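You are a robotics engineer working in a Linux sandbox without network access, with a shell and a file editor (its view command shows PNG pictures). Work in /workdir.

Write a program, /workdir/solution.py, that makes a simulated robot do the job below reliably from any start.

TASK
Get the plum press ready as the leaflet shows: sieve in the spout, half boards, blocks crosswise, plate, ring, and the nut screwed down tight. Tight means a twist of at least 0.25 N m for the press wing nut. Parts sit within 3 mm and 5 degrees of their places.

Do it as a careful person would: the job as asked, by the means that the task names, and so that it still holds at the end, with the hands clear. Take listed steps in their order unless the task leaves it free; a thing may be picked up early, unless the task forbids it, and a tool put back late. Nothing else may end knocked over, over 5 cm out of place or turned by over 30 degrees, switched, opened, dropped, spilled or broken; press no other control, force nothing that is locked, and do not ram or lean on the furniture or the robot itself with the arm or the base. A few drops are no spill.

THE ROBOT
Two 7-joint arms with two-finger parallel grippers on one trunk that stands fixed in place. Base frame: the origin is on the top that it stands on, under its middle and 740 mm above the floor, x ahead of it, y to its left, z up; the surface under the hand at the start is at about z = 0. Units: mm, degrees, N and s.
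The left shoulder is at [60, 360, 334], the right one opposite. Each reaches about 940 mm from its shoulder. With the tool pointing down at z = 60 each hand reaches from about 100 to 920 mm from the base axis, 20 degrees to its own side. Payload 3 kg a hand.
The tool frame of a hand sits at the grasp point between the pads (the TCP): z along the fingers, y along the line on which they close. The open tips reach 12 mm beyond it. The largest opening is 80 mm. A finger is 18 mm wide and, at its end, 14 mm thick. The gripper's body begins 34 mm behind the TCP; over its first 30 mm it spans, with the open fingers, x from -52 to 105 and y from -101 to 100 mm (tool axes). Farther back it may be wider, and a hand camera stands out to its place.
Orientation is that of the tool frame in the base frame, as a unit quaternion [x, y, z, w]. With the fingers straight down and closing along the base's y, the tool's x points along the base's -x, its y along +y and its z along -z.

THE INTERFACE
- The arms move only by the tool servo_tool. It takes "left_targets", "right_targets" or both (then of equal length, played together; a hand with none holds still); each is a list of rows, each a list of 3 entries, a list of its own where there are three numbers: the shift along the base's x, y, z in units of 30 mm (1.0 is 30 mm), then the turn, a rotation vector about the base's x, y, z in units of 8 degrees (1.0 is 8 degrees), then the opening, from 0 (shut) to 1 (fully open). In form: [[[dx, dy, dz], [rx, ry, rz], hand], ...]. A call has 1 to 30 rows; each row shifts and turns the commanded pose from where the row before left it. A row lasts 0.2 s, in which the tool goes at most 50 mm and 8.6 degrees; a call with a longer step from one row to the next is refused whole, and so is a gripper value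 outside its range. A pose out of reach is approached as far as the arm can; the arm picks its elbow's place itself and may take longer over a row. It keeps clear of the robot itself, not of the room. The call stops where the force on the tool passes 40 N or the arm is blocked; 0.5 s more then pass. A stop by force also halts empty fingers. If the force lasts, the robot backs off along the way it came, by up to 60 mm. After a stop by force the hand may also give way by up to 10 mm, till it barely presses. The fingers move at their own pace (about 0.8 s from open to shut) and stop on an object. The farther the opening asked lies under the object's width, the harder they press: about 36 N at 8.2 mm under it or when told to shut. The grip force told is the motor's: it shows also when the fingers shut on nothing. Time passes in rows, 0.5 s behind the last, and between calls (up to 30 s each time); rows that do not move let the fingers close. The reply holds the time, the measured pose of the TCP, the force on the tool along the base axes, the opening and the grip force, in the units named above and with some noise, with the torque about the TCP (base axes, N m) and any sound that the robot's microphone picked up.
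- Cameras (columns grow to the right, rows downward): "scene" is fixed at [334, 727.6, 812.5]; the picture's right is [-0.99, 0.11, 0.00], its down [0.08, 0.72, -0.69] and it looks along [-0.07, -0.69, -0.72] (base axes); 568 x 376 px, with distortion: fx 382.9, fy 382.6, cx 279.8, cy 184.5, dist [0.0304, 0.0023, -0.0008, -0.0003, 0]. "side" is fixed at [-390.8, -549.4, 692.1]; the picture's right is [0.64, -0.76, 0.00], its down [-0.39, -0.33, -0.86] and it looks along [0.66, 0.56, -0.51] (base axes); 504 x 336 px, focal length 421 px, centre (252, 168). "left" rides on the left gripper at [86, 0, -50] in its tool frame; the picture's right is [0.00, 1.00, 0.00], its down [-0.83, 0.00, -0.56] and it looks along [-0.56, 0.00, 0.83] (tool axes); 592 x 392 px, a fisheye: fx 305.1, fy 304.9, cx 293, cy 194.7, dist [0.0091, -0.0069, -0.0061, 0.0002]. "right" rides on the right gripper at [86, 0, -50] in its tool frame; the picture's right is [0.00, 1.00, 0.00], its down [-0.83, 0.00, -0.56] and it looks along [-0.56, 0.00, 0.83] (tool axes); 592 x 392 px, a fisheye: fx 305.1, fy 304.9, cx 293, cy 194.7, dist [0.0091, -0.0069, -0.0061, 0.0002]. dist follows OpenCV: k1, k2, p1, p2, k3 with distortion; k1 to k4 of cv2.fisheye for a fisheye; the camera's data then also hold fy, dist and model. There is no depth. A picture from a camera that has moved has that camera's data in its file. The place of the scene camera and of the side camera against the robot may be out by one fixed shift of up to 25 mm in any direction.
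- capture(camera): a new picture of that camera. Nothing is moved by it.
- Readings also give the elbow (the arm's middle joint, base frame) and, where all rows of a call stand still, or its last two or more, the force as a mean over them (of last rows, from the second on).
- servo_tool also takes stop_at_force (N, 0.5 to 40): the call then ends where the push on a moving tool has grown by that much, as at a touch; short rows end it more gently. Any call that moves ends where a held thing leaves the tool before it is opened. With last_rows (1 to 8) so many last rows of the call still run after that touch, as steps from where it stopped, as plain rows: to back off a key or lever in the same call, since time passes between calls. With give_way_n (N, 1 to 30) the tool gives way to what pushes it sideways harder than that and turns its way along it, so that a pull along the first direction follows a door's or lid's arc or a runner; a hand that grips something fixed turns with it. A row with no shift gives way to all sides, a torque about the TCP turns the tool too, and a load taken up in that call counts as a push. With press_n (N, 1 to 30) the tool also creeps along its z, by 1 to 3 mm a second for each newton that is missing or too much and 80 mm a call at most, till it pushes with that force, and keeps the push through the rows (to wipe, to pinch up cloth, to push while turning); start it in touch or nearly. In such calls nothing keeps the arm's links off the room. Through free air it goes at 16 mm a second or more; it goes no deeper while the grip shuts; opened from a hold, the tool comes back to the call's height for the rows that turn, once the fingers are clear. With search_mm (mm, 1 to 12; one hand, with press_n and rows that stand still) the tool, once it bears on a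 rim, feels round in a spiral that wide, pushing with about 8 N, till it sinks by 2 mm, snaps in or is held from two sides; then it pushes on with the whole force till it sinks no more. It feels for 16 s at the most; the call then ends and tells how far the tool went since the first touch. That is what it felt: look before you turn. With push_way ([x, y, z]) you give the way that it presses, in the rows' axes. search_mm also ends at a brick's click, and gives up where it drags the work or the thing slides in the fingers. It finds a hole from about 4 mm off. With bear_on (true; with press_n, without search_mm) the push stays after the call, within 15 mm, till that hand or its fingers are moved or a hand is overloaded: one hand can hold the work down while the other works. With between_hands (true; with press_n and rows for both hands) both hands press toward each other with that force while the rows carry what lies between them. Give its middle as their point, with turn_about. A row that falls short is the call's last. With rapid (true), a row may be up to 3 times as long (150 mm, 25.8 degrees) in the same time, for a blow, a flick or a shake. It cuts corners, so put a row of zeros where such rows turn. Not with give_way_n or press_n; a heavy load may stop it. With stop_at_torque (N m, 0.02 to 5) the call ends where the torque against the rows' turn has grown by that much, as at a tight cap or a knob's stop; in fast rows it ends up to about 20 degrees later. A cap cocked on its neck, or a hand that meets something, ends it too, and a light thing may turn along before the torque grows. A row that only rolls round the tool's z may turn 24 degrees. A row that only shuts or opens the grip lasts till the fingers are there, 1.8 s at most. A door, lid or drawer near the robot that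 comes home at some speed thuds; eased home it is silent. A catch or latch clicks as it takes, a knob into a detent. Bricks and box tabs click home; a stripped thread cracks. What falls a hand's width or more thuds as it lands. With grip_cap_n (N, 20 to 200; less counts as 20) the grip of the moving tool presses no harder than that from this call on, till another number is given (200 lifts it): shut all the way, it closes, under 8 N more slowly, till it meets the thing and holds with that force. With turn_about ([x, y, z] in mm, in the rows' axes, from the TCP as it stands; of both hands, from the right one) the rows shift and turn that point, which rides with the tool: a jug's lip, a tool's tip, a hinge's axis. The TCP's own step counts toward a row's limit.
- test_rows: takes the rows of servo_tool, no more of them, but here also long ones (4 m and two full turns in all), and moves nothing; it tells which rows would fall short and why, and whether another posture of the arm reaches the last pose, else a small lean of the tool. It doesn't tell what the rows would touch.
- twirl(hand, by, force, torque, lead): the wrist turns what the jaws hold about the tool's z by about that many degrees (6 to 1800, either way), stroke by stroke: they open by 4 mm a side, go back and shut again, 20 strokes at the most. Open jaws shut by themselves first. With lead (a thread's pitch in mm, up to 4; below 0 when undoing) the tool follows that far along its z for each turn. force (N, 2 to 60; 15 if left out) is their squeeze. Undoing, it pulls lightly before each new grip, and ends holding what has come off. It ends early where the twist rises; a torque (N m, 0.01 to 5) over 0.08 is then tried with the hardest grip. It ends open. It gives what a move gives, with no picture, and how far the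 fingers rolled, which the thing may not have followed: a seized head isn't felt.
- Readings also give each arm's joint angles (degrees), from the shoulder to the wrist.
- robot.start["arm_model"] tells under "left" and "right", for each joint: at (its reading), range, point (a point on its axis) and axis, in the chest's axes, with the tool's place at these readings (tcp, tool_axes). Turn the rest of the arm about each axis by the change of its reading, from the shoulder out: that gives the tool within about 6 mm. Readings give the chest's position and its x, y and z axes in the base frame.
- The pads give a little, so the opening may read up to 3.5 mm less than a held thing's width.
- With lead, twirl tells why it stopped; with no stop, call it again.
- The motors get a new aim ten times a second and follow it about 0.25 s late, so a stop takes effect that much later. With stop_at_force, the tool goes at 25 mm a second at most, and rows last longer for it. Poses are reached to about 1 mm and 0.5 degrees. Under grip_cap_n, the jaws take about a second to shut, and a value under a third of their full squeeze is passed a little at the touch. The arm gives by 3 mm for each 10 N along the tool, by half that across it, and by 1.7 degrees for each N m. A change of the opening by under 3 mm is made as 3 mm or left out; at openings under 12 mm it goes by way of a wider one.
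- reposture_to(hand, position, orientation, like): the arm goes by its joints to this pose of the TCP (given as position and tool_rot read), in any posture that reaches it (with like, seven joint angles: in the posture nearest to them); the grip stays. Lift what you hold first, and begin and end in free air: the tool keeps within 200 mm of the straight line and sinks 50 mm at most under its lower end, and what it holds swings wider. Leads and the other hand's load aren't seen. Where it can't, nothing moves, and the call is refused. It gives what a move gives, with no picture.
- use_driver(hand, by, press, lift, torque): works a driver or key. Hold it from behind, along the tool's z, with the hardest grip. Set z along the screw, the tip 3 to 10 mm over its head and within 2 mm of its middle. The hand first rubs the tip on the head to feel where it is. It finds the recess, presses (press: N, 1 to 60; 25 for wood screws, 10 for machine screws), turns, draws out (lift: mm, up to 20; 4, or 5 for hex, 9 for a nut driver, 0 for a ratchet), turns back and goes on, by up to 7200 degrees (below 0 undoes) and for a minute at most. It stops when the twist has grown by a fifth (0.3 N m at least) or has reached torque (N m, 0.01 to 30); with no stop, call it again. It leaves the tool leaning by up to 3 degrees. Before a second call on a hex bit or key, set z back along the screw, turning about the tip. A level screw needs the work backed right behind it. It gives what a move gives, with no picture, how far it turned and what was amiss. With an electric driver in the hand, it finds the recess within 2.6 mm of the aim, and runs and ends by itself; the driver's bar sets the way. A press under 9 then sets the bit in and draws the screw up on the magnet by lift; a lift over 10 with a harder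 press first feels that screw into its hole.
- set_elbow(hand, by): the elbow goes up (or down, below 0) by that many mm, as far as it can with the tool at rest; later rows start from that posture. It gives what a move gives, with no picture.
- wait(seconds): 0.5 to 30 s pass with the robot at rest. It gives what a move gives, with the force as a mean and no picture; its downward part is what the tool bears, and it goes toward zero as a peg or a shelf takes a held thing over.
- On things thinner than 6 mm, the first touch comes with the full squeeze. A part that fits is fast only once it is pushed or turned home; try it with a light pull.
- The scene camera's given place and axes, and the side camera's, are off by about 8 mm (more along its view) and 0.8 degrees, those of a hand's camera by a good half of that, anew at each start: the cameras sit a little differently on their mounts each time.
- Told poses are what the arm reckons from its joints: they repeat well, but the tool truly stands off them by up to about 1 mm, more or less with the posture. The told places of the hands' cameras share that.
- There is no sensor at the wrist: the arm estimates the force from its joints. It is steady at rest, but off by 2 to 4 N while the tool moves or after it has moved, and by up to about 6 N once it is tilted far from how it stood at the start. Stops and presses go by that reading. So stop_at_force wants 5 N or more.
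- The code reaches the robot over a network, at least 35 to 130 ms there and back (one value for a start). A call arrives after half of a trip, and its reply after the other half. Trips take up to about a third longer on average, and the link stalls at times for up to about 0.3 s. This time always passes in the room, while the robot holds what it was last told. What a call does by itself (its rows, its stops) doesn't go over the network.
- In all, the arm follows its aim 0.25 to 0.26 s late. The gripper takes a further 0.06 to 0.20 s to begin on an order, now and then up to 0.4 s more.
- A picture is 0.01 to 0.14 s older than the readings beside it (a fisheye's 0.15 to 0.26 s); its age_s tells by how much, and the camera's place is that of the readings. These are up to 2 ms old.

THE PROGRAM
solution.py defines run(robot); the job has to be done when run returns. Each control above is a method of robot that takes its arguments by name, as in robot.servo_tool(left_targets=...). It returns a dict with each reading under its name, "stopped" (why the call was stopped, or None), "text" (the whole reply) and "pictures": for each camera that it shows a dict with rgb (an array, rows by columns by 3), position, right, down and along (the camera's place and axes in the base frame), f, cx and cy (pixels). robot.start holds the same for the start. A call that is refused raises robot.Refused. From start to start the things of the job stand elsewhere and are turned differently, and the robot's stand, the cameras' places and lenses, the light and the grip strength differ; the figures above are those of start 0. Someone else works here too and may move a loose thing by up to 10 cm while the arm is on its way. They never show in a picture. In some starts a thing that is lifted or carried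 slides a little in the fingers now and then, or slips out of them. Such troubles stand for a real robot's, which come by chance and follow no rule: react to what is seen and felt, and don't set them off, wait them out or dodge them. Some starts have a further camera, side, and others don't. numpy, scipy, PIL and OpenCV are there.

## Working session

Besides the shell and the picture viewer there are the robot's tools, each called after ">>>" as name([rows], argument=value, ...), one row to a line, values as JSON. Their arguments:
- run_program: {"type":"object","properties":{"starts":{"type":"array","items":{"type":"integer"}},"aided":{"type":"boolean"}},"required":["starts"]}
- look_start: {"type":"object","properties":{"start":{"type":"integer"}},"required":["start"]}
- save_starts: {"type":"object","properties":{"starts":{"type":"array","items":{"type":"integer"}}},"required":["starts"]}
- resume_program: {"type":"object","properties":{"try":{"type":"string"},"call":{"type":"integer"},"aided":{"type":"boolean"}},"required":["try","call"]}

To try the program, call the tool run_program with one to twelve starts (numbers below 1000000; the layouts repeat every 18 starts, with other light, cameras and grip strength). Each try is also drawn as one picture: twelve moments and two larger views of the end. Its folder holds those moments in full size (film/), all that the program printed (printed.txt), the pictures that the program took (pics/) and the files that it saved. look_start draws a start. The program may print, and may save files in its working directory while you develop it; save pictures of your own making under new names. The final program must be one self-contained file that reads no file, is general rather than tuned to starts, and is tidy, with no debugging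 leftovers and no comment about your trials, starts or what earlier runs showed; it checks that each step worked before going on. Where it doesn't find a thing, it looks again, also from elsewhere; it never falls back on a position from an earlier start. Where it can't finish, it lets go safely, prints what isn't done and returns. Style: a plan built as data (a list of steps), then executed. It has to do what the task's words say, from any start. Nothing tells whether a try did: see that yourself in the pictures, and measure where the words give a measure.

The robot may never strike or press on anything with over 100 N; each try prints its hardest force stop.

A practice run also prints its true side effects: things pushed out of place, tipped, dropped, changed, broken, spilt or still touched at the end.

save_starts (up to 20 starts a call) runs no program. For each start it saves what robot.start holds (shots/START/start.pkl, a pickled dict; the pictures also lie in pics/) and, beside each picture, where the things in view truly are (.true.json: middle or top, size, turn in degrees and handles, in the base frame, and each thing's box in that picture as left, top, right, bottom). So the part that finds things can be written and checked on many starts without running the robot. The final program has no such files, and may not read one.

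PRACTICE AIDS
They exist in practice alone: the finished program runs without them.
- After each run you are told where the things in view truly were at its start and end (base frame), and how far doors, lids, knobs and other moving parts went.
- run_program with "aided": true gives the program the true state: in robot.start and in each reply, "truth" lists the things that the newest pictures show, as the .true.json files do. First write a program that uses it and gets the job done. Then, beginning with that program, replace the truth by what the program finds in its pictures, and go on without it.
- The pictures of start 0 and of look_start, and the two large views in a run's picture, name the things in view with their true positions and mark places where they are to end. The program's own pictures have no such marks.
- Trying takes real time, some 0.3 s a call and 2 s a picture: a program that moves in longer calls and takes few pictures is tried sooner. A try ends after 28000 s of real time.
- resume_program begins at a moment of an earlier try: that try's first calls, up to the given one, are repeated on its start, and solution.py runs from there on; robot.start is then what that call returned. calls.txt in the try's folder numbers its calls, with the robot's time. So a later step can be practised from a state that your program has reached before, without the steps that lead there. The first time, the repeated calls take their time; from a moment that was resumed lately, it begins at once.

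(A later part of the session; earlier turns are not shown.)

View /workdir/runs/037_start173/film.png

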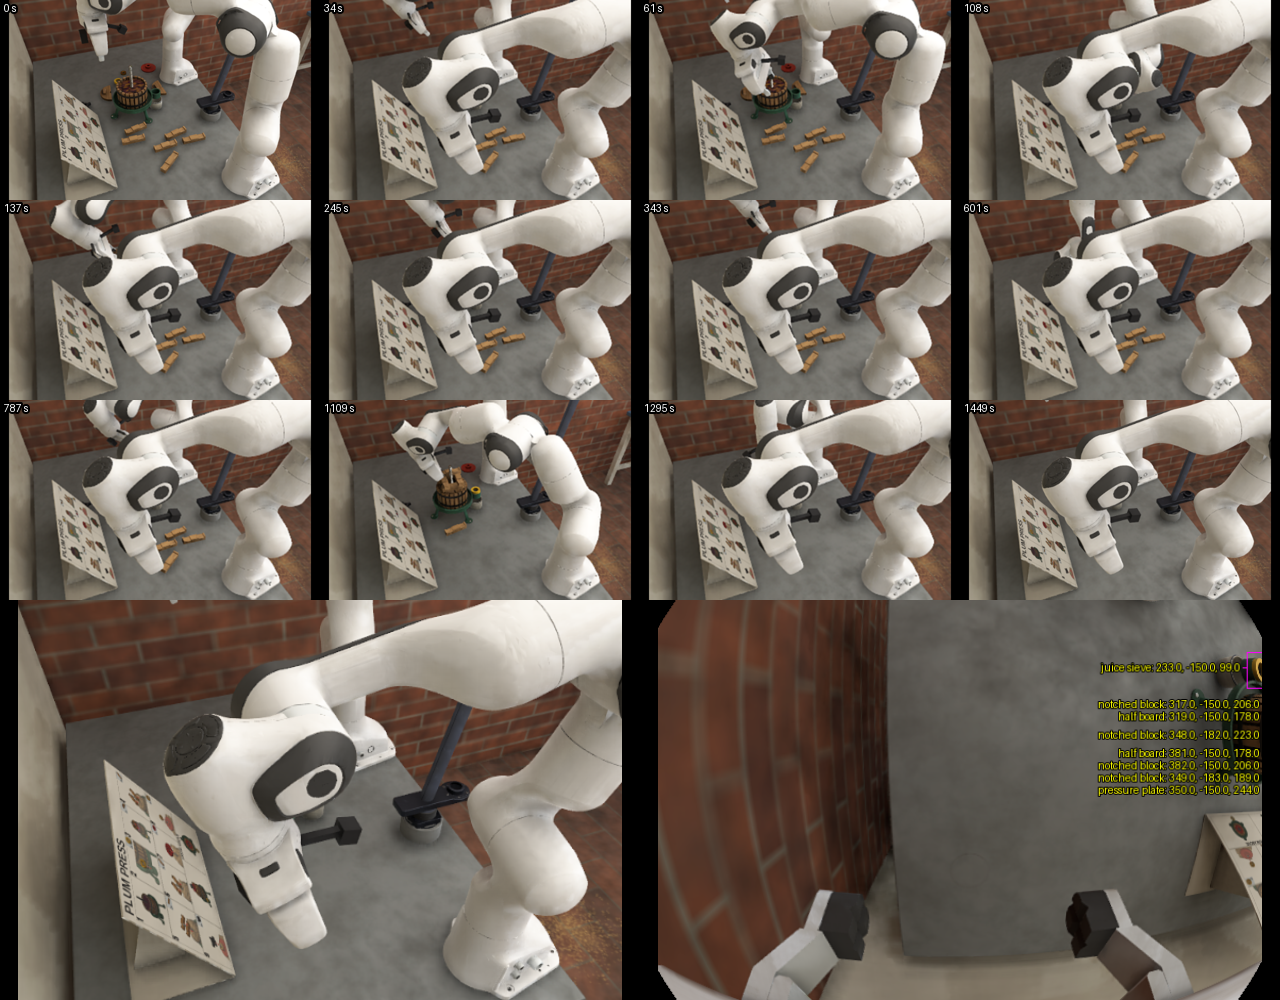

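```bash
cd /workdir && grep -n "TWIST" solution.py && sed -n 1825,1899p solution.py && grep -n "drawn into the open\|is not where it was\|can't be got at" solution.py; ls runs/037_start173/pics | wc -l; ls runs/037_start173/pics | head -150 | tr '\n' ' '
```

```text
1288:TWIST, PITCH = 0.5, 1.75  # N m to which the nut is tightened; mm it sinks in a turn
1846:            ended = not caught or arm.screw(180, 7.5, stop_at_torque=TWIST)
1852:        felt = caught and arm.note(self.robot.twirl(hand=arm.name, by=20, force=60, torque=TWIST, lead=PITCH))
        hold, width, _ = (column[0] for column in planned_holds(nut.kind))
        opening = width + ROOM_TO_TAKE

        def upright(press, yaw):
            return pose((*press[:2, 3], nut.pose[2, 3]), bearing(nut.pose[:, 0]) + yaw) @ hold

        def strain(arm, yaw):
            stroke = np.array([upright(self.press.pose, yaw - turned) for turned in range(0, 220, 18)])
            unbroken = np.all(np.diff(arm.polar(stroke)[:, 3]) < 0)
            return cost_of(arm, stroke, opening, self.bodies(nut), (0,), 2).max() if unbroken else np.inf

        arm, yaw = min(product(self.arms, range(0, 360, 90)), key=lambda way: strain(*way) + way[0].aside)
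        self.move(arm, shifted(upright(self.press.pose, yaw), z=HOVER), opening)
        start = upright(self.see_nut(arm, nut), yaw)
        for _ in range(int(2 * (nut.pose[2, 3] - step.at[2]) / PITCH) + 4):
            if arm.feel_to(start, 5) > 3:
                arm.slide(shifted(arm.pose, z=HOVER))
                raise Setback("the fingers met something beside the nut")
            arm.set_jaws(0)
            caught = abs(arm.width - width) < 3
            self.threaded |= caught
            ended = not caught or arm.screw(180, 7.5, stop_at_torque=TWIST)
            arm.set_jaws(opening)
            if ended:
                break
            arm.screw(-180, 22.5)
            start = shifted(start, z=-PITCH / 2)
        felt = caught and arm.note(self.robot.twirl(hand=arm.name, by=20, force=60, torque=TWIST, lead=PITCH))
        nut.pose, arm.asked = arm.pose @ inv(hold), arm.width
        arm.set_jaws(opening)
        arm.slide(shifted(arm.pose, z=HOVER))
        press = self.see_nut(arm, nut)
        if "torque asked" not in (felt or "") or (inv(press) @ nut.pose)[2, 3] > step.at[2] + 3:
            raise Setback("the nut is not yet down and tight")

    def clear(self, step):
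        for arm in self.holders:
            self.put_down(arm)
        if not all([self.park(arm) for arm in self.arms]):
            raise Setback("a hand is not yet clear")


PLAN = [
    Step("find the press and its parts", "find_press"),
    Step("sieve in the spout", "fit_part", "sieve", (SPOUT, 0, SPOUT_TOP - 18), 0, (SPOUT_TOP + 14,)),
    *[Step(f"{which} half board", "fit_part", "board", (0, 0, PLUMS), yaw, (ABOVE, RIM + 10))
      for which, yaw in (("far", 0), ("near", 180))],
    *[Step(f"layer {layer + 1}, block {number + 1}", "fit_part", "block",
           (0, side, z) if yaw == 0 else (side, 0, z), yaw, (ABOVE, z + 22))
      for layer, (z, yaw) in enumerate(((178, 0), (195, 90), (212, 0)))
      for number, side in enumerate((-32, 32) if yaw == 0 else (32, -32))],
    Step("plate", "fit_part", "plate", (0, 0, 234), 0, (ABOVE,)),
    Step("ring", "fit_part", "ring", (0, 0, 255), 0, (ABOVE,)),
    Step("nut on the spindle", "fit_part", "nut", (0, 0, 274.3), 0, (ABOVE,)),
    Step("nut screwed down tight", "tighten", "nut", (0, 0, 264)),
    Step("hands clear", "clear"),
]


def run(robot):
    job, setbacks = Job(robot, PLAN), Counter()
    troubles = (Setback, robot.Refused, ValueError)
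    while job.todo:
        step = job.todo[0]
        try:
            job.done[step] = getattr(job, step.action)(step)
        except troubles as setback:
            print(f"{step.title}: {setback}")
            setbacks[step] += 1
            if setbacks[step] == ATTEMPTS or isinstance(setback, Hopeless):
                with suppress(*troubles):
                    job.clear(step)
                print("Not done:", "; ".join(step.title for step in job.todo))
                return
    print("The press is ready.")
1587:            raise self.lose(part, "is not where it was")
1621:                    raise Setback(f"the {part.kind.name} had to be drawn into the open")
1635:            raise self.lose(parts[0], "can't be got at")
280
000_left.json 000_left.png 000_right.json 000_right.png 000_scene.json 000_scene.png 000_side.json 000_side.png 004_left.json 004_left.png 009_right.json 009_right.png 016_right.json 016_right.png 022_right.json 022_right.png 028_right.json 028_right.png 032_right.json 032_right.png 037_right.json 037_right.png 046_left.json 046_left.png 050_left.json 050_left.png 056_left.json 056_left.png 061_left.json 061_left.png 067_left.json 067_left.png 076_right.json 076_right.png 083_right.json 083_right.png 091_right.json 091_right.png 094_right.json 094_right.png 101_right.json 101_right.png 110_right.json 110_right.png 117_right.json 117_right.png 123_right.json 123_right.png 126_right.json 126_right.png 130_right.json 130_right.png 137_right.json 137_right.png 144_right.json 144_right.png 154_right.json 154_right.png 159_right.json 159_right.png 163_right.json 163_right.png 168_right.json 168_right.png 172_right.json 172_right.png 176_right.json 176_right.png 182_right.json 182_right.png 192_right.json 192_right.png 197_right.json 197_right.png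 201_right.json 201_right.png 205_right.json 205_right.png 209_right.json 209_right.png 214_right.json 214_right.png 219_right.json 219_right.png 228_right.json 228_right.png 233_right.json 233_right.png 237_right.json 237_right.png 241_right.json 241_right.png 245_right.json 245_right.png 249_right.json 249_right.png 255_right.json 255_right.png 264_right.json 264_right.png 269_right.json 269_right.png 273_right.json 273_right.png 277_right.json 277_right.png 281_right.json 281_right.png 285_right.json 285_right.png 290_right.json 290_right.png 299_right.json 299_right.png 304_right.json 304_right.png 308_right.json 308_right.png 312_right.json 312_right.png 317_right.json 317_right.png 321_right.json 321_right.png 326_right.json 326_right.png 330_right.json 330_right.png 334_right.json 334_right.png 338_right.json 338_right.png 342_right.json 342_right.png 348_right.json 348_right.png 357_right.json 357_right.png 362_right.json 362_right.png 366_right.json 366_right.png 370_right.json 370_right.png 374_right.json 374_right.png 378_right.json 378_right.png 383_right.json 383_right.png 
```

```bash
cd /workdir; wc -l src/*
```

```text
  258 src/a_geometry.py
  145 src/b_shapes.py
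  367 src/c_vision.py
  354 src/d_motion.py
  160 src/e_holds.py
  615 src/f_task.py
 1899 total
```

```bash
cd /workdir && sed -n 1285,1825p solution.py
```

```text
# ---------------------------------------------------------------- the job

ABOVE = SPINDLE_TOP + 14
TWIST, PITCH = 0.5, 1.75  # N m to which the nut is tightened; mm it sinks in a turn
DOUBTFUL, OFF = 0.5, 0.8  # shares of the allowed error at which a part is looked at again, and placed anew
ATTEMPTS = 24


@dataclass(frozen=True)
class Step:
    """One step of the leaflet.  `at` and `yaw` are the part's place in the frame of the press;
    on the way there, the hand halts and aims with the part's foot at each of the `halts`."""
    title: str
    action: str
    kind: str = ""
    at: tuple = (0, 0, 0)
    yaw: float = 0.0
    halts: tuple = ()

    @property
    def place(self):
        return pose(self.at, self.yaw)


class Job:
    def __init__(self, robot, plan):
        self.robot, self.plan = robot, plan
        self.done = {}  # the steps that are done, each with the part that it has put in place
        self.loose, self.doubts = [], []
        readings = dict(robot.start)
        self.arms = [Arm(robot, name, readings, self.doubts) for name in ("left", "right")]
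        self.arms[0].other, self.arms[1].other = self.arms[::-1]
        self.fixed = [Body(MAST, pose())] + [Body(ARM_FOOT, pose(arm.shoulder * [1, 1, 0])) for arm in self.arms]
        self.press = self.leaflet = None
        self.dice = np.random.default_rng(0)
        self.misses = 0  # the grasps that have failed in a row
        self.threaded = False  # whether the nut has been turned on the spindle

    @property
    def todo(self):
        return [step for step in self.plan if step not in self.done]

    @property
    def placed(self):
        return [part for part in self.done.values() if part]

    @property
    def holders(self):
        return [arm for arm in self.arms if arm.load]

    def bodies(self, *without):
        known = [*self.fixed, self.press, self.leaflet, *self.loose, *self.placed]
        return [body for body in known if body and body not in without]

    def hiders(self, *without):
        return self.bodies(*without) + [arm.held for arm in self.holders]

    def spare(self, kind):
        return [part for part in self.loose if part.kind is kind]

    def missing(self):
        known = self.loose + self.placed + [arm.load for arm in self.holders]
        return [kind for kind in KINDS.values() if sum(part.kind is kind for part in known) < kind.count]

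    def goal_of(self, kind):
        return self.press.pose @ next(step.place for step in self.todo if step.kind == kind.name)

    def on_press(self, point):
        return point[2] > 60 and norm((point - self.press.pose[:3, 3])[:2]) < 150

    def undo(self, part):
        """Counts a part as loose again, and with it all that was stacked on it."""
        if part in self.placed:
            for step, other in list(self.done.items()):
                if other is part or other and other.pose[2, 3] - 8 > part.pose[2, 3] > SPOUT_TOP:
                    self.loose.append(self.done.pop(step))

    def forget(self, part):
        self.undo(part)
        self.loose.remove(part)

    def lose(self, part, why):
        self.forget(part)
        self.doubts.append(part.middle)
        return Setback(f"the {part.kind.name} {why}")

    # ---- moving

    def park(self, arm):
        """Takes the arm out of the other's way, and tells whether that could be done."""
        y = self.press.pose[1, 3] + 540 * arm.side if self.press else arm.shoulder[1]
        for z, x in product((400, 460), (440, 520, 360)):
            if not arm.aside:
                with suppress(NoWay):
                    arm.travel(pose((x, y, z), tilt=20) @ DOWN, self.bodies() + arm.other.bodies)
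                    arm.aside = True
        return arm.aside

    def move(self, arm, goal, opening=None, then=None):
        """Moves one arm while the other keeps out of the way.  If it hems the other in, it makes room first."""
        if not self.park(arm.other) and self.park(arm):
            self.park(arm.other)
        arm.travel(goal, self.bodies() + arm.other.bodies, opening, then)

    def reach(self, arm, tool, opening=None, height=HOVER):
        """Brings the hand over a pose, if there is a way to it."""
        with suppress(NoWay):
            self.move(arm, above(tool, height), opening, tool)
            return True
        return False

    def look_at(self, arm, point, distance, yaw=0.0, tilt=34.0):
        camera = pose(point, yaw, tilt) @ DOWN @ pose(-CAMERA[:3, 3]) @ CAMERA @ pose((0, 0, -distance))
        self.move(arm, camera @ inv(CAMERA))
        return arm.look()

    # ---- finding things

    def find_press(self, step):
        """Finds the press and the leaflet, and learns on the press how each camera sits on its hand."""
        views = []
        for x, y in ((330, 280), (450, 200), (300, 450)):
            for arm in self.arms:
                arm.other.aside = True
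                views.append(self.look_at(arm, (x, y * arm.side, 0), 480))
            self.press = find_press(views, self.fixed)
            if self.press:
                break
        else:
            raise Setback("the press is not to be seen")
        self.arms[0].aside = False
        for arm in self.arms[::-1]:
            middle = put(self.press.pose, RIM * UP)
            ahead = bearing(middle - arm.shoulder)
            close = [self.look_at(arm, middle, distance, ahead + arm.side * heading, tilt) for heading, tilt, distance
                     in ((70, 34, 260), (70, 10, 330), (-70, 34, 260), (-70, 5, 270))]
            settle(close, self.press, [10, 10, 0, 0, 0, 3], 24, calibrate=True)
            guesses = [self.press.pose @ pose(yaw=yaw) for yaw in range(-12, 13, 2)]
            best_of(close, self.press, guesses, [2, 2, 0, 0, 0, 1], 0, about=self.press.pose)
            close.append(self.look_at(arm, (middle[0] + 10, middle[1] + 240 * arm.side, 0), 440))
            if settle(close, self.press, [10, 10, 0, 0, 0, 3], 6, calibrate=True) < 0.55:
                raise Setback("what was found is not the press")
            views += close
        self.fixed.append(Body(WALLS, pose(self.press.pose[:3, 3])))
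        self.leaflet = find_leaflet(views, self.bodies(self.leaflet))
        for view in (views[-6], views[-1]):
            self.take_stock(view)
        if self.missing():
            self.doubts.append(self.press.pose[:3, 3])

    def take_stock(self, view):
        """Adds the missing parts that stand upright on the table in this picture."""
        fits = {part: fit for kind in self.missing() for part, fit in find_parts(view, kind, self.hiders()).items()}
        for part in sorted(fits, key=fits.get, reverse=True):
            apart = (all(other.distance(part.points).min() > -3 for other in self.bodies())
                     and all(norm(other.middle - part.middle) > 20 for other in self.loose))
            if fits[part] > 0.7 and apart and part.kind in self.missing():
                self.loose.append(part)

    def find_strays(self, views, cloud):
        while self.missing():
            found = [find_stray(views, cloud, kind, self.bodies(), self.dice) for kind in self.missing()]
            part, score = max(found, key=lambda stray: stray[1])
            if score < 15:
                break
            self.loose.append(part)

    def verify(self, views):
        """Checks the known parts that these pictures show well.  Tells whether one of them is gone."""
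        gone = False
        for part in sorted(self.loose + self.placed, key=lambda part: -part.middle[2]):
            others = self.bodies(part)
            if np.mean([exposure(view, part, others) * view.overlooks(part.middle) for view in views]) > 0.5:
                seen, level = part.at(part.pose), part.flat or part in self.placed
                if settle(views, seen, part.doubt(3, 3, not level), 4, others) < 0.7 * part.kind.sharp:
                    self.forget(part)
                    gone = True
                    continue
                steps = [step for step in self.done if self.done[step] is part]
                if any(self.misplacement(seen, step, views) > OFF for step in steps):
                    self.undo(part)
                part.pose = seen.pose
        return gone

    def view_cross(self, spot):
        """Five pictures straight down on a spot, a little apart from each other."""
        cross = [(0, 0), (50, 0), (0, 50), (-50, 0), (0, -50)]
        options = []
        for arm, z, yaw in product(self.arms, (320, 380, 440), range(0, 360, 30)):
            tools = np.array([pose((*spot[:2], z), yaw) @ pose((x + 35, y, 0), tilt=34) @ DOWN @ pose(-CAMERA[:3, 3])
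                              for x, y in cross])
            gap, strain = arm.judge(tools, FULL_OPENING, self.bodies())
            if gap.min() > 35 and np.isfinite(strain).all():
                options.append((strain.max() + z / 60 + arm.aside + self.dice.random(), arm, tools))
        for _, arm, tools in sorted(options, key=lambda option: option[0])[:6]:
            with suppress(NoWay):
                return [self.move(arm, tool, FULL_OPENING) or arm.look() for tool in tools]
        return []

    def inspect(self, spot):
        """Finds out anew how things lie round a spot."""
        if views := self.view_cross(spot):
            cloud = edge_cloud(views)
            self.find_strays(views, cloud)
            if self.verify(views):
                self.find_strays(views, cloud)
            self.take_stock(views[0])

    def hunt(self, kind):
        """Inspects the spots in doubt, then the table farther and farther from them till no part is missing.
        For want of a part of this kind it goes over the table twice."""
        middle = last = self.press.pose[:3, 3]
        for arm in self.arms:
            if arm.pose[2, 3] < ABOVE + 30:
                arm.slide(shifted(arm.pose, z=40))
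        while self.doubts:
            last = self.doubts[-1]
            distance = norm((last - middle)[:2])
            if distance > 90:
                self.inspect(last)
            if distance < 90 + 1.2 * min(last[2], 130):
                self.inspect(middle)
            self.doubts.pop()
        spots = [middle + (x, y, 0) for x, y in product((-190, 0, 190, 370), range(-570, 400, 190))]
        for again, spot in product((0, 1), sorted(spots, key=lambda spot: norm((spot - last)[:2]))):
            if not self.missing() or again and self.spare(kind):
                return
            self.inspect(spot + again * self.dice.uniform(-70, 70, 3))
        if not self.spare(kind):
            raise Hopeless(f"no {kind.name} is to be found")

    def press_in(self, views):
        """The press as it stands in these pictures, which cancels the arm's own errors."""
        press = Body(PRESS, self.press.pose)
        guesses = [shifted(press.pose, *shift) for shift in sorted(product((0, 2.5, -2.5), repeat=2), key=norm)]
        fit = best_of(views, press, guesses, [2, 2, 1, 0, 0, 0.5], 6, self.hiders(self.press), enough=0.75)
        return press.pose if fit > 0.68 else self.press.pose

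    def misplacement(self, part, step, views):
        return error_of(part, self.press_in(views) @ step.place)

    def see_load(self, arm):
        """Finds how the part lies between the fingers, and gives the picture."""
        load = arm.load
        for _ in range(2):
            view, part, sharp = arm.look(), arm.held, load.kind.sharp
            hiders = [body for body in self.bodies() if body.hides(part.points, view.eye).any()]
            if screened(view, part, hiders):
                return view
            guesses = [arm.pose @ twist(slip) @ load.pose for slip in SLIPS]
            fit = best_of([view], part, guesses, [6, 1, 6, 2, 10, 2], 18, hiders, arm.pose, enough=sharp, inertia=0.08)
            if fit > 0.88 * sharp:
                load.pose = inv(arm.pose) @ part.pose
                return view
            if gaps_on_way(arm.held, 40 * UP, self.bodies())[1:].min() > 0:
                arm.slide(shifted(arm.pose, z=40))
        self.put_down(arm)
        raise Setback(f"the {load.kind.name} was not to be seen in the hand")

    # ---- taking a part

    def grasps(self, parts, bodies, planned=True, room=ROOM_TO_TAKE):
        """Grasps on these parts, best first; those that can also put the part in its place lead.
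        For grasps other than the planned ones, the parts have to lie alike."""
        kind, grasps = parts[0].kind, []
        goal, spins = self.goal_of(kind), len(turns(kind))
        holds, widths, hold_costs = planned_holds(kind) if planned else pinches(parts[0], self.dice)
        others = {part: [body for body in bodies if body is not part] for part in parts}
        parts = [part for part in parts if gaps_on_way(part, HOVER * UP, others[part])[1:].min() > -1.5]
        for arm in self.arms:
            costs = hold_costs + 0.5 * arm.aside + 3 * self.misses * self.dice.random(len(holds))
            if planned:
                placing = cost_of(arm, goal @ holds, widths + ROOM_TO_LEAVE, self.bodies(*self.loose), (0, 30, 70), 0.8)
                costs += np.minimum(placing.reshape(-1, spins).min(1).repeat(spins), DETOUR)
            for part in parts:
                total = costs + 2 * (arm.side * (part.middle[1] - goal[1, 3]) < 0) + cost_of(
                    arm, part.pose @ holds, widths + room, others[part], (0, HOVER / 2, HOVER), room / 2 - 3)
                best = cheapest(total, 5 if planned else 12)
                grasps += [Grasp(arm, part, holds[i], widths[i], total[i]) for i in best]
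        return sorted(grasps, key=lambda grasp: grasp.cost)

    def approach(self, parts, room):
        """Brings a hand over one of the parts, and gives the grasp that it is ready for."""
        def options():
            yield from self.grasps(parts, self.bodies(), True, room)[:30]
            for part in parts:
                yield from filter(leads_on, self.grasps([part], self.bodies(), False, room))

        for grasp in options():
            if self.reach(grasp.arm, grasp.tool(), grasp.width + room):
                return grasp
        return None

    def confirm(self, arm, part):
        """Looks whether the part under the hand lies as it was thought to."""
        view, hiders, expected, kind = arm.look(), self.hiders(part), part.points, part.kind
        if screened(view, part, hiders):
            return
        guesses = [part.rolled(angle) for angle in kind.rolls]
        fit = best_of([view], part, guesses, part.doubt(6, 6, not part.flat), 15, hiders, enough=kind.sharp)
        shift = norm(part.points - expected).max()
        if fit < (0.7 if shift < 3 else 0.88) * kind.sharp:
            raise self.lose(part, "is not where it was")
        if shift > 4.5:
            raise Setback(f"the {kind.name} has shifted")

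    def drags(self, part):
        """Ways to draw a part into the open under a fingertip: arm, touch and shift."""
        others = self.bodies(part)
        shifts = [np.r_[way, 0] for length in (35, 70, 105, 140) for way in arc(length, 0, 360, 17)[:-1]]
        ends = {part.at(shifted(part.pose, *shift)): shift for shift in shifts
                if (gaps := gaps_on_way(part, shift, others)).min() > min(gaps[0] - 0.5, 4) and gaps[-1] > 8}
        if not ends or not (grasps := self.grasps(list(ends), others, part.upright)):
            return
        touches, leans = touches_on(part, self.dice)
        starts = {arm: leans + cost_of(arm, touches, FULL_OPENING, others, (-2, HOVER), 3.5) for arm in self.arms}
        for end in dict.fromkeys(g.part for g in sorted(grasps, key=lambda g: g.cost + norm(ends[g.part]) / 25)):
            for arm in sorted(self.arms, key=lambda arm: starts[arm].min()):
                best = np.argsort(starts[arm])[:80]
                costs = starts[arm][best] + sum(
                    cost_of(arm, shifted(touches[best], *share * ends[end]), FULL_OPENING, others, (-2,), 3.5) / 5
                    for share in np.linspace(0.2, 1, 5))
                if np.isfinite(costs).any():
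                    yield arm, touches[best[costs.argmin()]], ends[end]

    def draw_out(self, parts):
        for part in (part for part in parts if part.middle[2] < 30):
            for arm, touch, shift in islice(self.drags(part), 8):
                if self.reach(arm, touch, FULL_OPENING):
                    self.confirm(arm, part)
                    arm.slide(above(touch, 8))
                    arm.slide(above(touch, -8), 2, stop_at_force=6)
                    start = arm.pose
                    arm.slide(shifted(start, *shift), 5, press_n=8, push_way=[0, 0, -1], stop_at_force=15)
                    part.pose = shifted(part.pose, *between(start, arm.pose)[0][:2])
                    arm.slide(above(arm.pose, HOVER))
                    raise Setback(f"the {part.kind.name} had to be drawn into the open")

    def neighbours(self, parts):
        """The loose parts that crowd one of these, nearest first."""
        points = np.vstack([part.points for part in parts])
        gaps = {other: other.distance(points).min() for other in self.loose if other not in parts}
        return sorted((other for other in gaps if gaps[other] < FAR), key=gaps.get)

    def take(self, parts):
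        """Takes one of the parts, or else a part that is in their way."""
        grasp = self.approach(parts, ROOM_TO_TAKE) or self.draw_out(parts) or self.approach(parts, ROOM_TO_LEAVE + 1)
        for other in self.neighbours(parts):
            grasp = grasp or self.approach([other], ROOM_TO_TAKE)
        if not grasp:
            raise self.lose(parts[0], "can't be got at")
        arm, part, opening = grasp.arm, grasp.part, grasp.arm.asked
        self.confirm(arm, part)
        arm.slide(grasp.tool(30))
        if arm.feel_to(grasp.tool(), 5) > 3 or not arm.catch(part, grasp.hold, grasp.width):
            self.misses += 1
            arm.set_jaws(opening)
            arm.slide(grasp.tool(HOVER))
            raise self.lose(part, "was not caught")
        self.misses = 0
        self.loose.remove(part)
        if self.on_press(part.middle):
            self.doubts.append(self.press.pose[:3, 3])
            arm.slide(shifted(arm.pose, z=max(HOVER, ABOVE - part.points[:, 2].min())), 6)
        else:
            arm.slide(shifted(arm.pose, z=HOVER))
        self.see_load(arm)

    # ---- getting a better hold

    def let_go(self, arm, room=ROOM_TO_LEAVE + 1):
        part, arm.load = arm.held, None
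        self.loose.append(part)
        arm.set_jaws(arm.width + room)
        arm.slide(shifted(arm.pose, z=HOVER), 8)
        return part

    def free_spots(self, arm):
        """A few roomy spots on the table at a handy distance from the arm."""
        x, y = np.meshgrid(np.arange(-170, 171, 20), np.arange(-420, 421, 20))
        spots = np.c_[x.ravel(), y.ravel(), np.zeros(x.size)] + self.press.pose[:3, 3]
        room = clearance(np.c_[spots + 15 * UP, np.full(x.size, 60)][:, None], self.bodies())
        costs = 100 / np.maximum(room, 0.1) + np.abs(norm((spots - arm.shoulder)[:, :2]) - 380) / 100
        chosen = []
        for i in np.argsort(costs):
            if room[i] > 2 and len(chosen) < 5 and all(norm(spots[i] - spot) > 70 for spot in chosen):
                chosen.append(spots[i])
        return chosen

    def set_aside(self, arm):
        """Stands the part on the table where it can be taken in a way that suits its place, if that can be done."""
        load = arm.load
        if not sets_down(load, inv(load.pose)[None], arm.width)[0]:
            return False
        parts = [load.at(pose(spot, yaw)) for spot in self.free_spots(arm) for yaw in range(0, 360, 30)]
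        costs = dict(zip(parts, cost_of(arm, [part.pose @ inv(load.pose) for part in parts],
                                        arm.width + ROOM_TO_LEAVE, self.bodies(), (0, HOVER), 5)))
        parts = [part for part in parts if np.isfinite(costs[part])]
        grasps = self.grasps(parts, self.bodies()) if parts else []
        for place in dict.fromkeys(g.part for g in sorted(grasps, key=lambda g: g.cost + costs[g.part])):
            if self.reach(arm, place.pose @ inv(load.pose)):
                break
        else:
            return False
        self.see_load(arm)
        tool = place.pose @ inv(load.pose)
        arm.slide(shifted(tool, z=15))
        if arm.feel_to(shifted(tool, z=-1), 3) > 8:
            arm.slide(shifted(tool, z=HOVER))
            raise Setback(f"the {load.kind.name} met something above the table")
        self.let_go(arm)
        return True

    def put_down(self, arm):
        """Lowers the part onto a free spot however it is held, to be found anew there."""
        tools = [pose(spot + 14 * UP, yaw) @ DOWN for spot in self.free_spots(arm) for yaw in range(0, 360, 45)]
        for i in cheapest(cost_of(arm, tools, FULL_OPENING, self.bodies(), (0, 50, 100), 10), 12):
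            if self.reach(arm, tools[i], height=100):
                arm.feel_to(tools[i], 3)
                part = self.let_go(arm, 2 * ROOM_TO_TAKE)
                self.forget(part)
                self.doubts.append(part.middle)
                return

    def meetings(self, giver, taker, count=8000):
        """Ways for the hands to meet, best first: the giver's pose, and the taker's hold with its width."""
        holds, widths, costs = takeovers(giver.load, giver.width)
        if not len(holds):
            return []
        x, y, z, *turn = self.dice.uniform([230, -380, 110, 0, -50, -110], [560, 380, 440, 360, 70, 110], (count, 6)).T
        gives, chosen = pose(np.c_[x, y, z], *turn) @ DOWN, self.dice.choice(len(holds), count)
        takes = gives @ giver.load.pose @ holds[chosen]
        total = costs[chosen] + z / 100 + 4 * ramp(norm(np.c_[x, y] - self.press.pose[:2, 3]), 220, 140)
        total[np.abs(takes[:, 2, 0]) > 0.95] = np.inf
        for arm, tools in ((giver, gives), (taker, takes)):
            total[arm.side * tools[:, 1, 2] > 0.3] = np.inf
        for arm, tools in ((giver, gives), (taker, takes)):
            live = np.isfinite(total)
            total[live] += cost_of(arm, tools[live], FULL_OPENING, self.bodies(), (0, STAND_OFF), 30, behind)
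        return [(gives[i], holds[chosen[i]], widths[chosen[i]]) for i in cheapest(total, 8)]

    def hand_over(self, giver):
        """Passes the part into one of its planned holds in the other hand, if that can be done."""
        taker, load = giver.other, giver.load
        for give, hold, width in self.meetings(giver, taker):
            with suppress(NoWay):
                self.move(giver, give, then=behind(give, STAND_OFF))
                expected = load.points
                self.see_load(giver)
                if norm(load.points - expected).max() > 3:
                    raise Setback(f"the {load.kind.name} has slid in the fingers")
                tool = giver.held.pose @ hold
                taker.travel(behind(tool, STAND_OFF), self.bodies() + giver.bodies, width + ROOM_TO_TAKE, tool)
                break
        else:
            return False
        caught = taker.feel_to(tool, 4) < 3 and taker.catch(load, hold, width)
        empty = giver if caught else taker
        empty.load = None
        empty.set_jaws(empty.width + ROOM_TO_LEAVE + 1)
        empty.slide(behind(empty.pose, STAND_OFF), 6)
        self.see_load(empty.other)
        return True

    # ---- putting it in its place

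    def deliver(self, arm, step):
        """Brings the held part to its place, if that can be done in this hold."""
        load, press = arm.load, self.press.pose
        places = [step.place @ spin for spin in turns(load.kind)]

        def aim(height):
            return press @ shifted(place, z=height - step.at[2]) @ inv(load.pose)

        costs = cost_of(arm, press @ places @ inv(load.pose), arm.width + ROOM_TO_LEAVE, self.bodies(), (0, 30, 70), 0)
        for place in [places[i] for i in cheapest(costs, 5)]:
            with suppress(NoWay):
                self.move(arm, aim(step.halts[0]), then=aim(step.at[2]))
                break
        else:
            return False
        for height in step.halts:
            for attempt in range(4):
                if (attempt or height != step.halts[0]) and arm.feel_to(aim(height), 5) > 4:
                    arm.slide(shifted(arm.pose, z=20))
                    raise Setback(f"the {step.kind} met something on its way")
                press = self.press_in([self.see_load(arm)])
                if np.isinf(cost_of(arm, aim(step.at[2]), arm.width + ROOM_TO_LEAVE, self.bodies(), (0, 30), -1)):
                    raise Setback(f"the {step.kind} has slid in the fingers")
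                shift, turn = between(arm.pose, aim(height))
                if norm(shift[:2]) < 0.8 and norm(turn) < 1.5:
                    break
        arm.slide(aim(step.halts[-1] - 2), 3)
        if arm.feel_to(aim(step.at[2] - 1), 2.5) > 3.5:
            arm.slide(aim(step.halts[-1]), 5)
            raise Setback(f"the {step.kind} did not go in")
        return True

    def fit_part(self, step):
        """Puts a part in its place.  What has fallen onto the press is taken off first."""
        kind = KINDS[step.kind]
        if not self.holders:
            if self.doubts or not self.spare(kind):
                self.hunt(kind)
            if self.todo[0] is not step:
                raise Setback("an earlier step has to be done again")
            clutter = [part for part in self.loose if self.on_press(part.middle)]
            self.take([max(clutter, key=lambda part: part.middle[2])] if clutter else self.spare(kind))
        arm = self.holders[0]
        arm.tries += 1
        if arm.tries == 4:
            self.doubts.append(self.press.pose[:3, 3])
        if self.doubts or arm.load.kind is not kind or not self.deliver(arm, step):
            if arm.tries > 5 or not (self.set_aside(arm) or self.hand_over(arm)):
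                self.put_down(arm)
            raise Setback("the part had to change its hold")
        part = self.let_go(arm)
        view = arm.look()
        if settle([view], part, part.doubt(3, 2.5), 10, self.hiders(part)) < 0.7 * kind.sharp:
            raise self.lose(part, "is not to be seen in its place")
        error = self.misplacement(part, step, [view])
        if error > OFF:
            raise Setback(f"the {kind.name} lies off its place")
        if error > DOUBTFUL:
            self.doubts.append(self.press.pose[:3, 3])
        return self.loose.pop()

    def see_nut(self, arm, nut):
        """Finds how far the nut is down the spindle and how its wings stand.  Gives the press's pose."""
        view = arm.look()
        guesses = [shifted(nut.pose, z=z) @ pose(yaw=yaw)
                   for z in (0, -4, 4, -8, 8, -12) for yaw in (0, 15, -15, 30, -30, 45)]
        if best_of([view], nut, guesses, [2, 2, 4, 2, 2, 10], 10, self.hiders(nut), enough=nut.kind.sharp) < 0.45:
            why = "is not to be seen on the spindle"
            raise Setback(f"the nut {why}") if self.threaded else self.lose(nut, why)
        return self.press_in([view])

    def tighten(self, step):
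        """Turns the nut by two wing tips, half a turn at a time, till it takes the full twist."""
        nut = self.placed[-1]
        hold, width, _ = (column[0] for column in planned_holds(nut.kind))
```

```bash
cd /workdir && python - <<'E'
from PIL import Image, ImageDraw
import glob,json
ids=[117,123,126,130,137,144,154,159,163,168,172,176,182,192,197,201,205,209,214,219]
W,H=444,294
im=Image.new('RGB',(W*4,H*5))
for i,n in enumerate(ids):
    p=Image.open(f'runs/037_start173/pics/{n:03d}_right.png').convert('RGB').resize((W,H))
    ImageDraw.Draw(p).text((5,5),str(n),fill=(255,255,0))
    im.paste(p,((i%4)*W,(i//4)*H))
im.save('tmp/m173.png')
E
```

```text
(no output)
```

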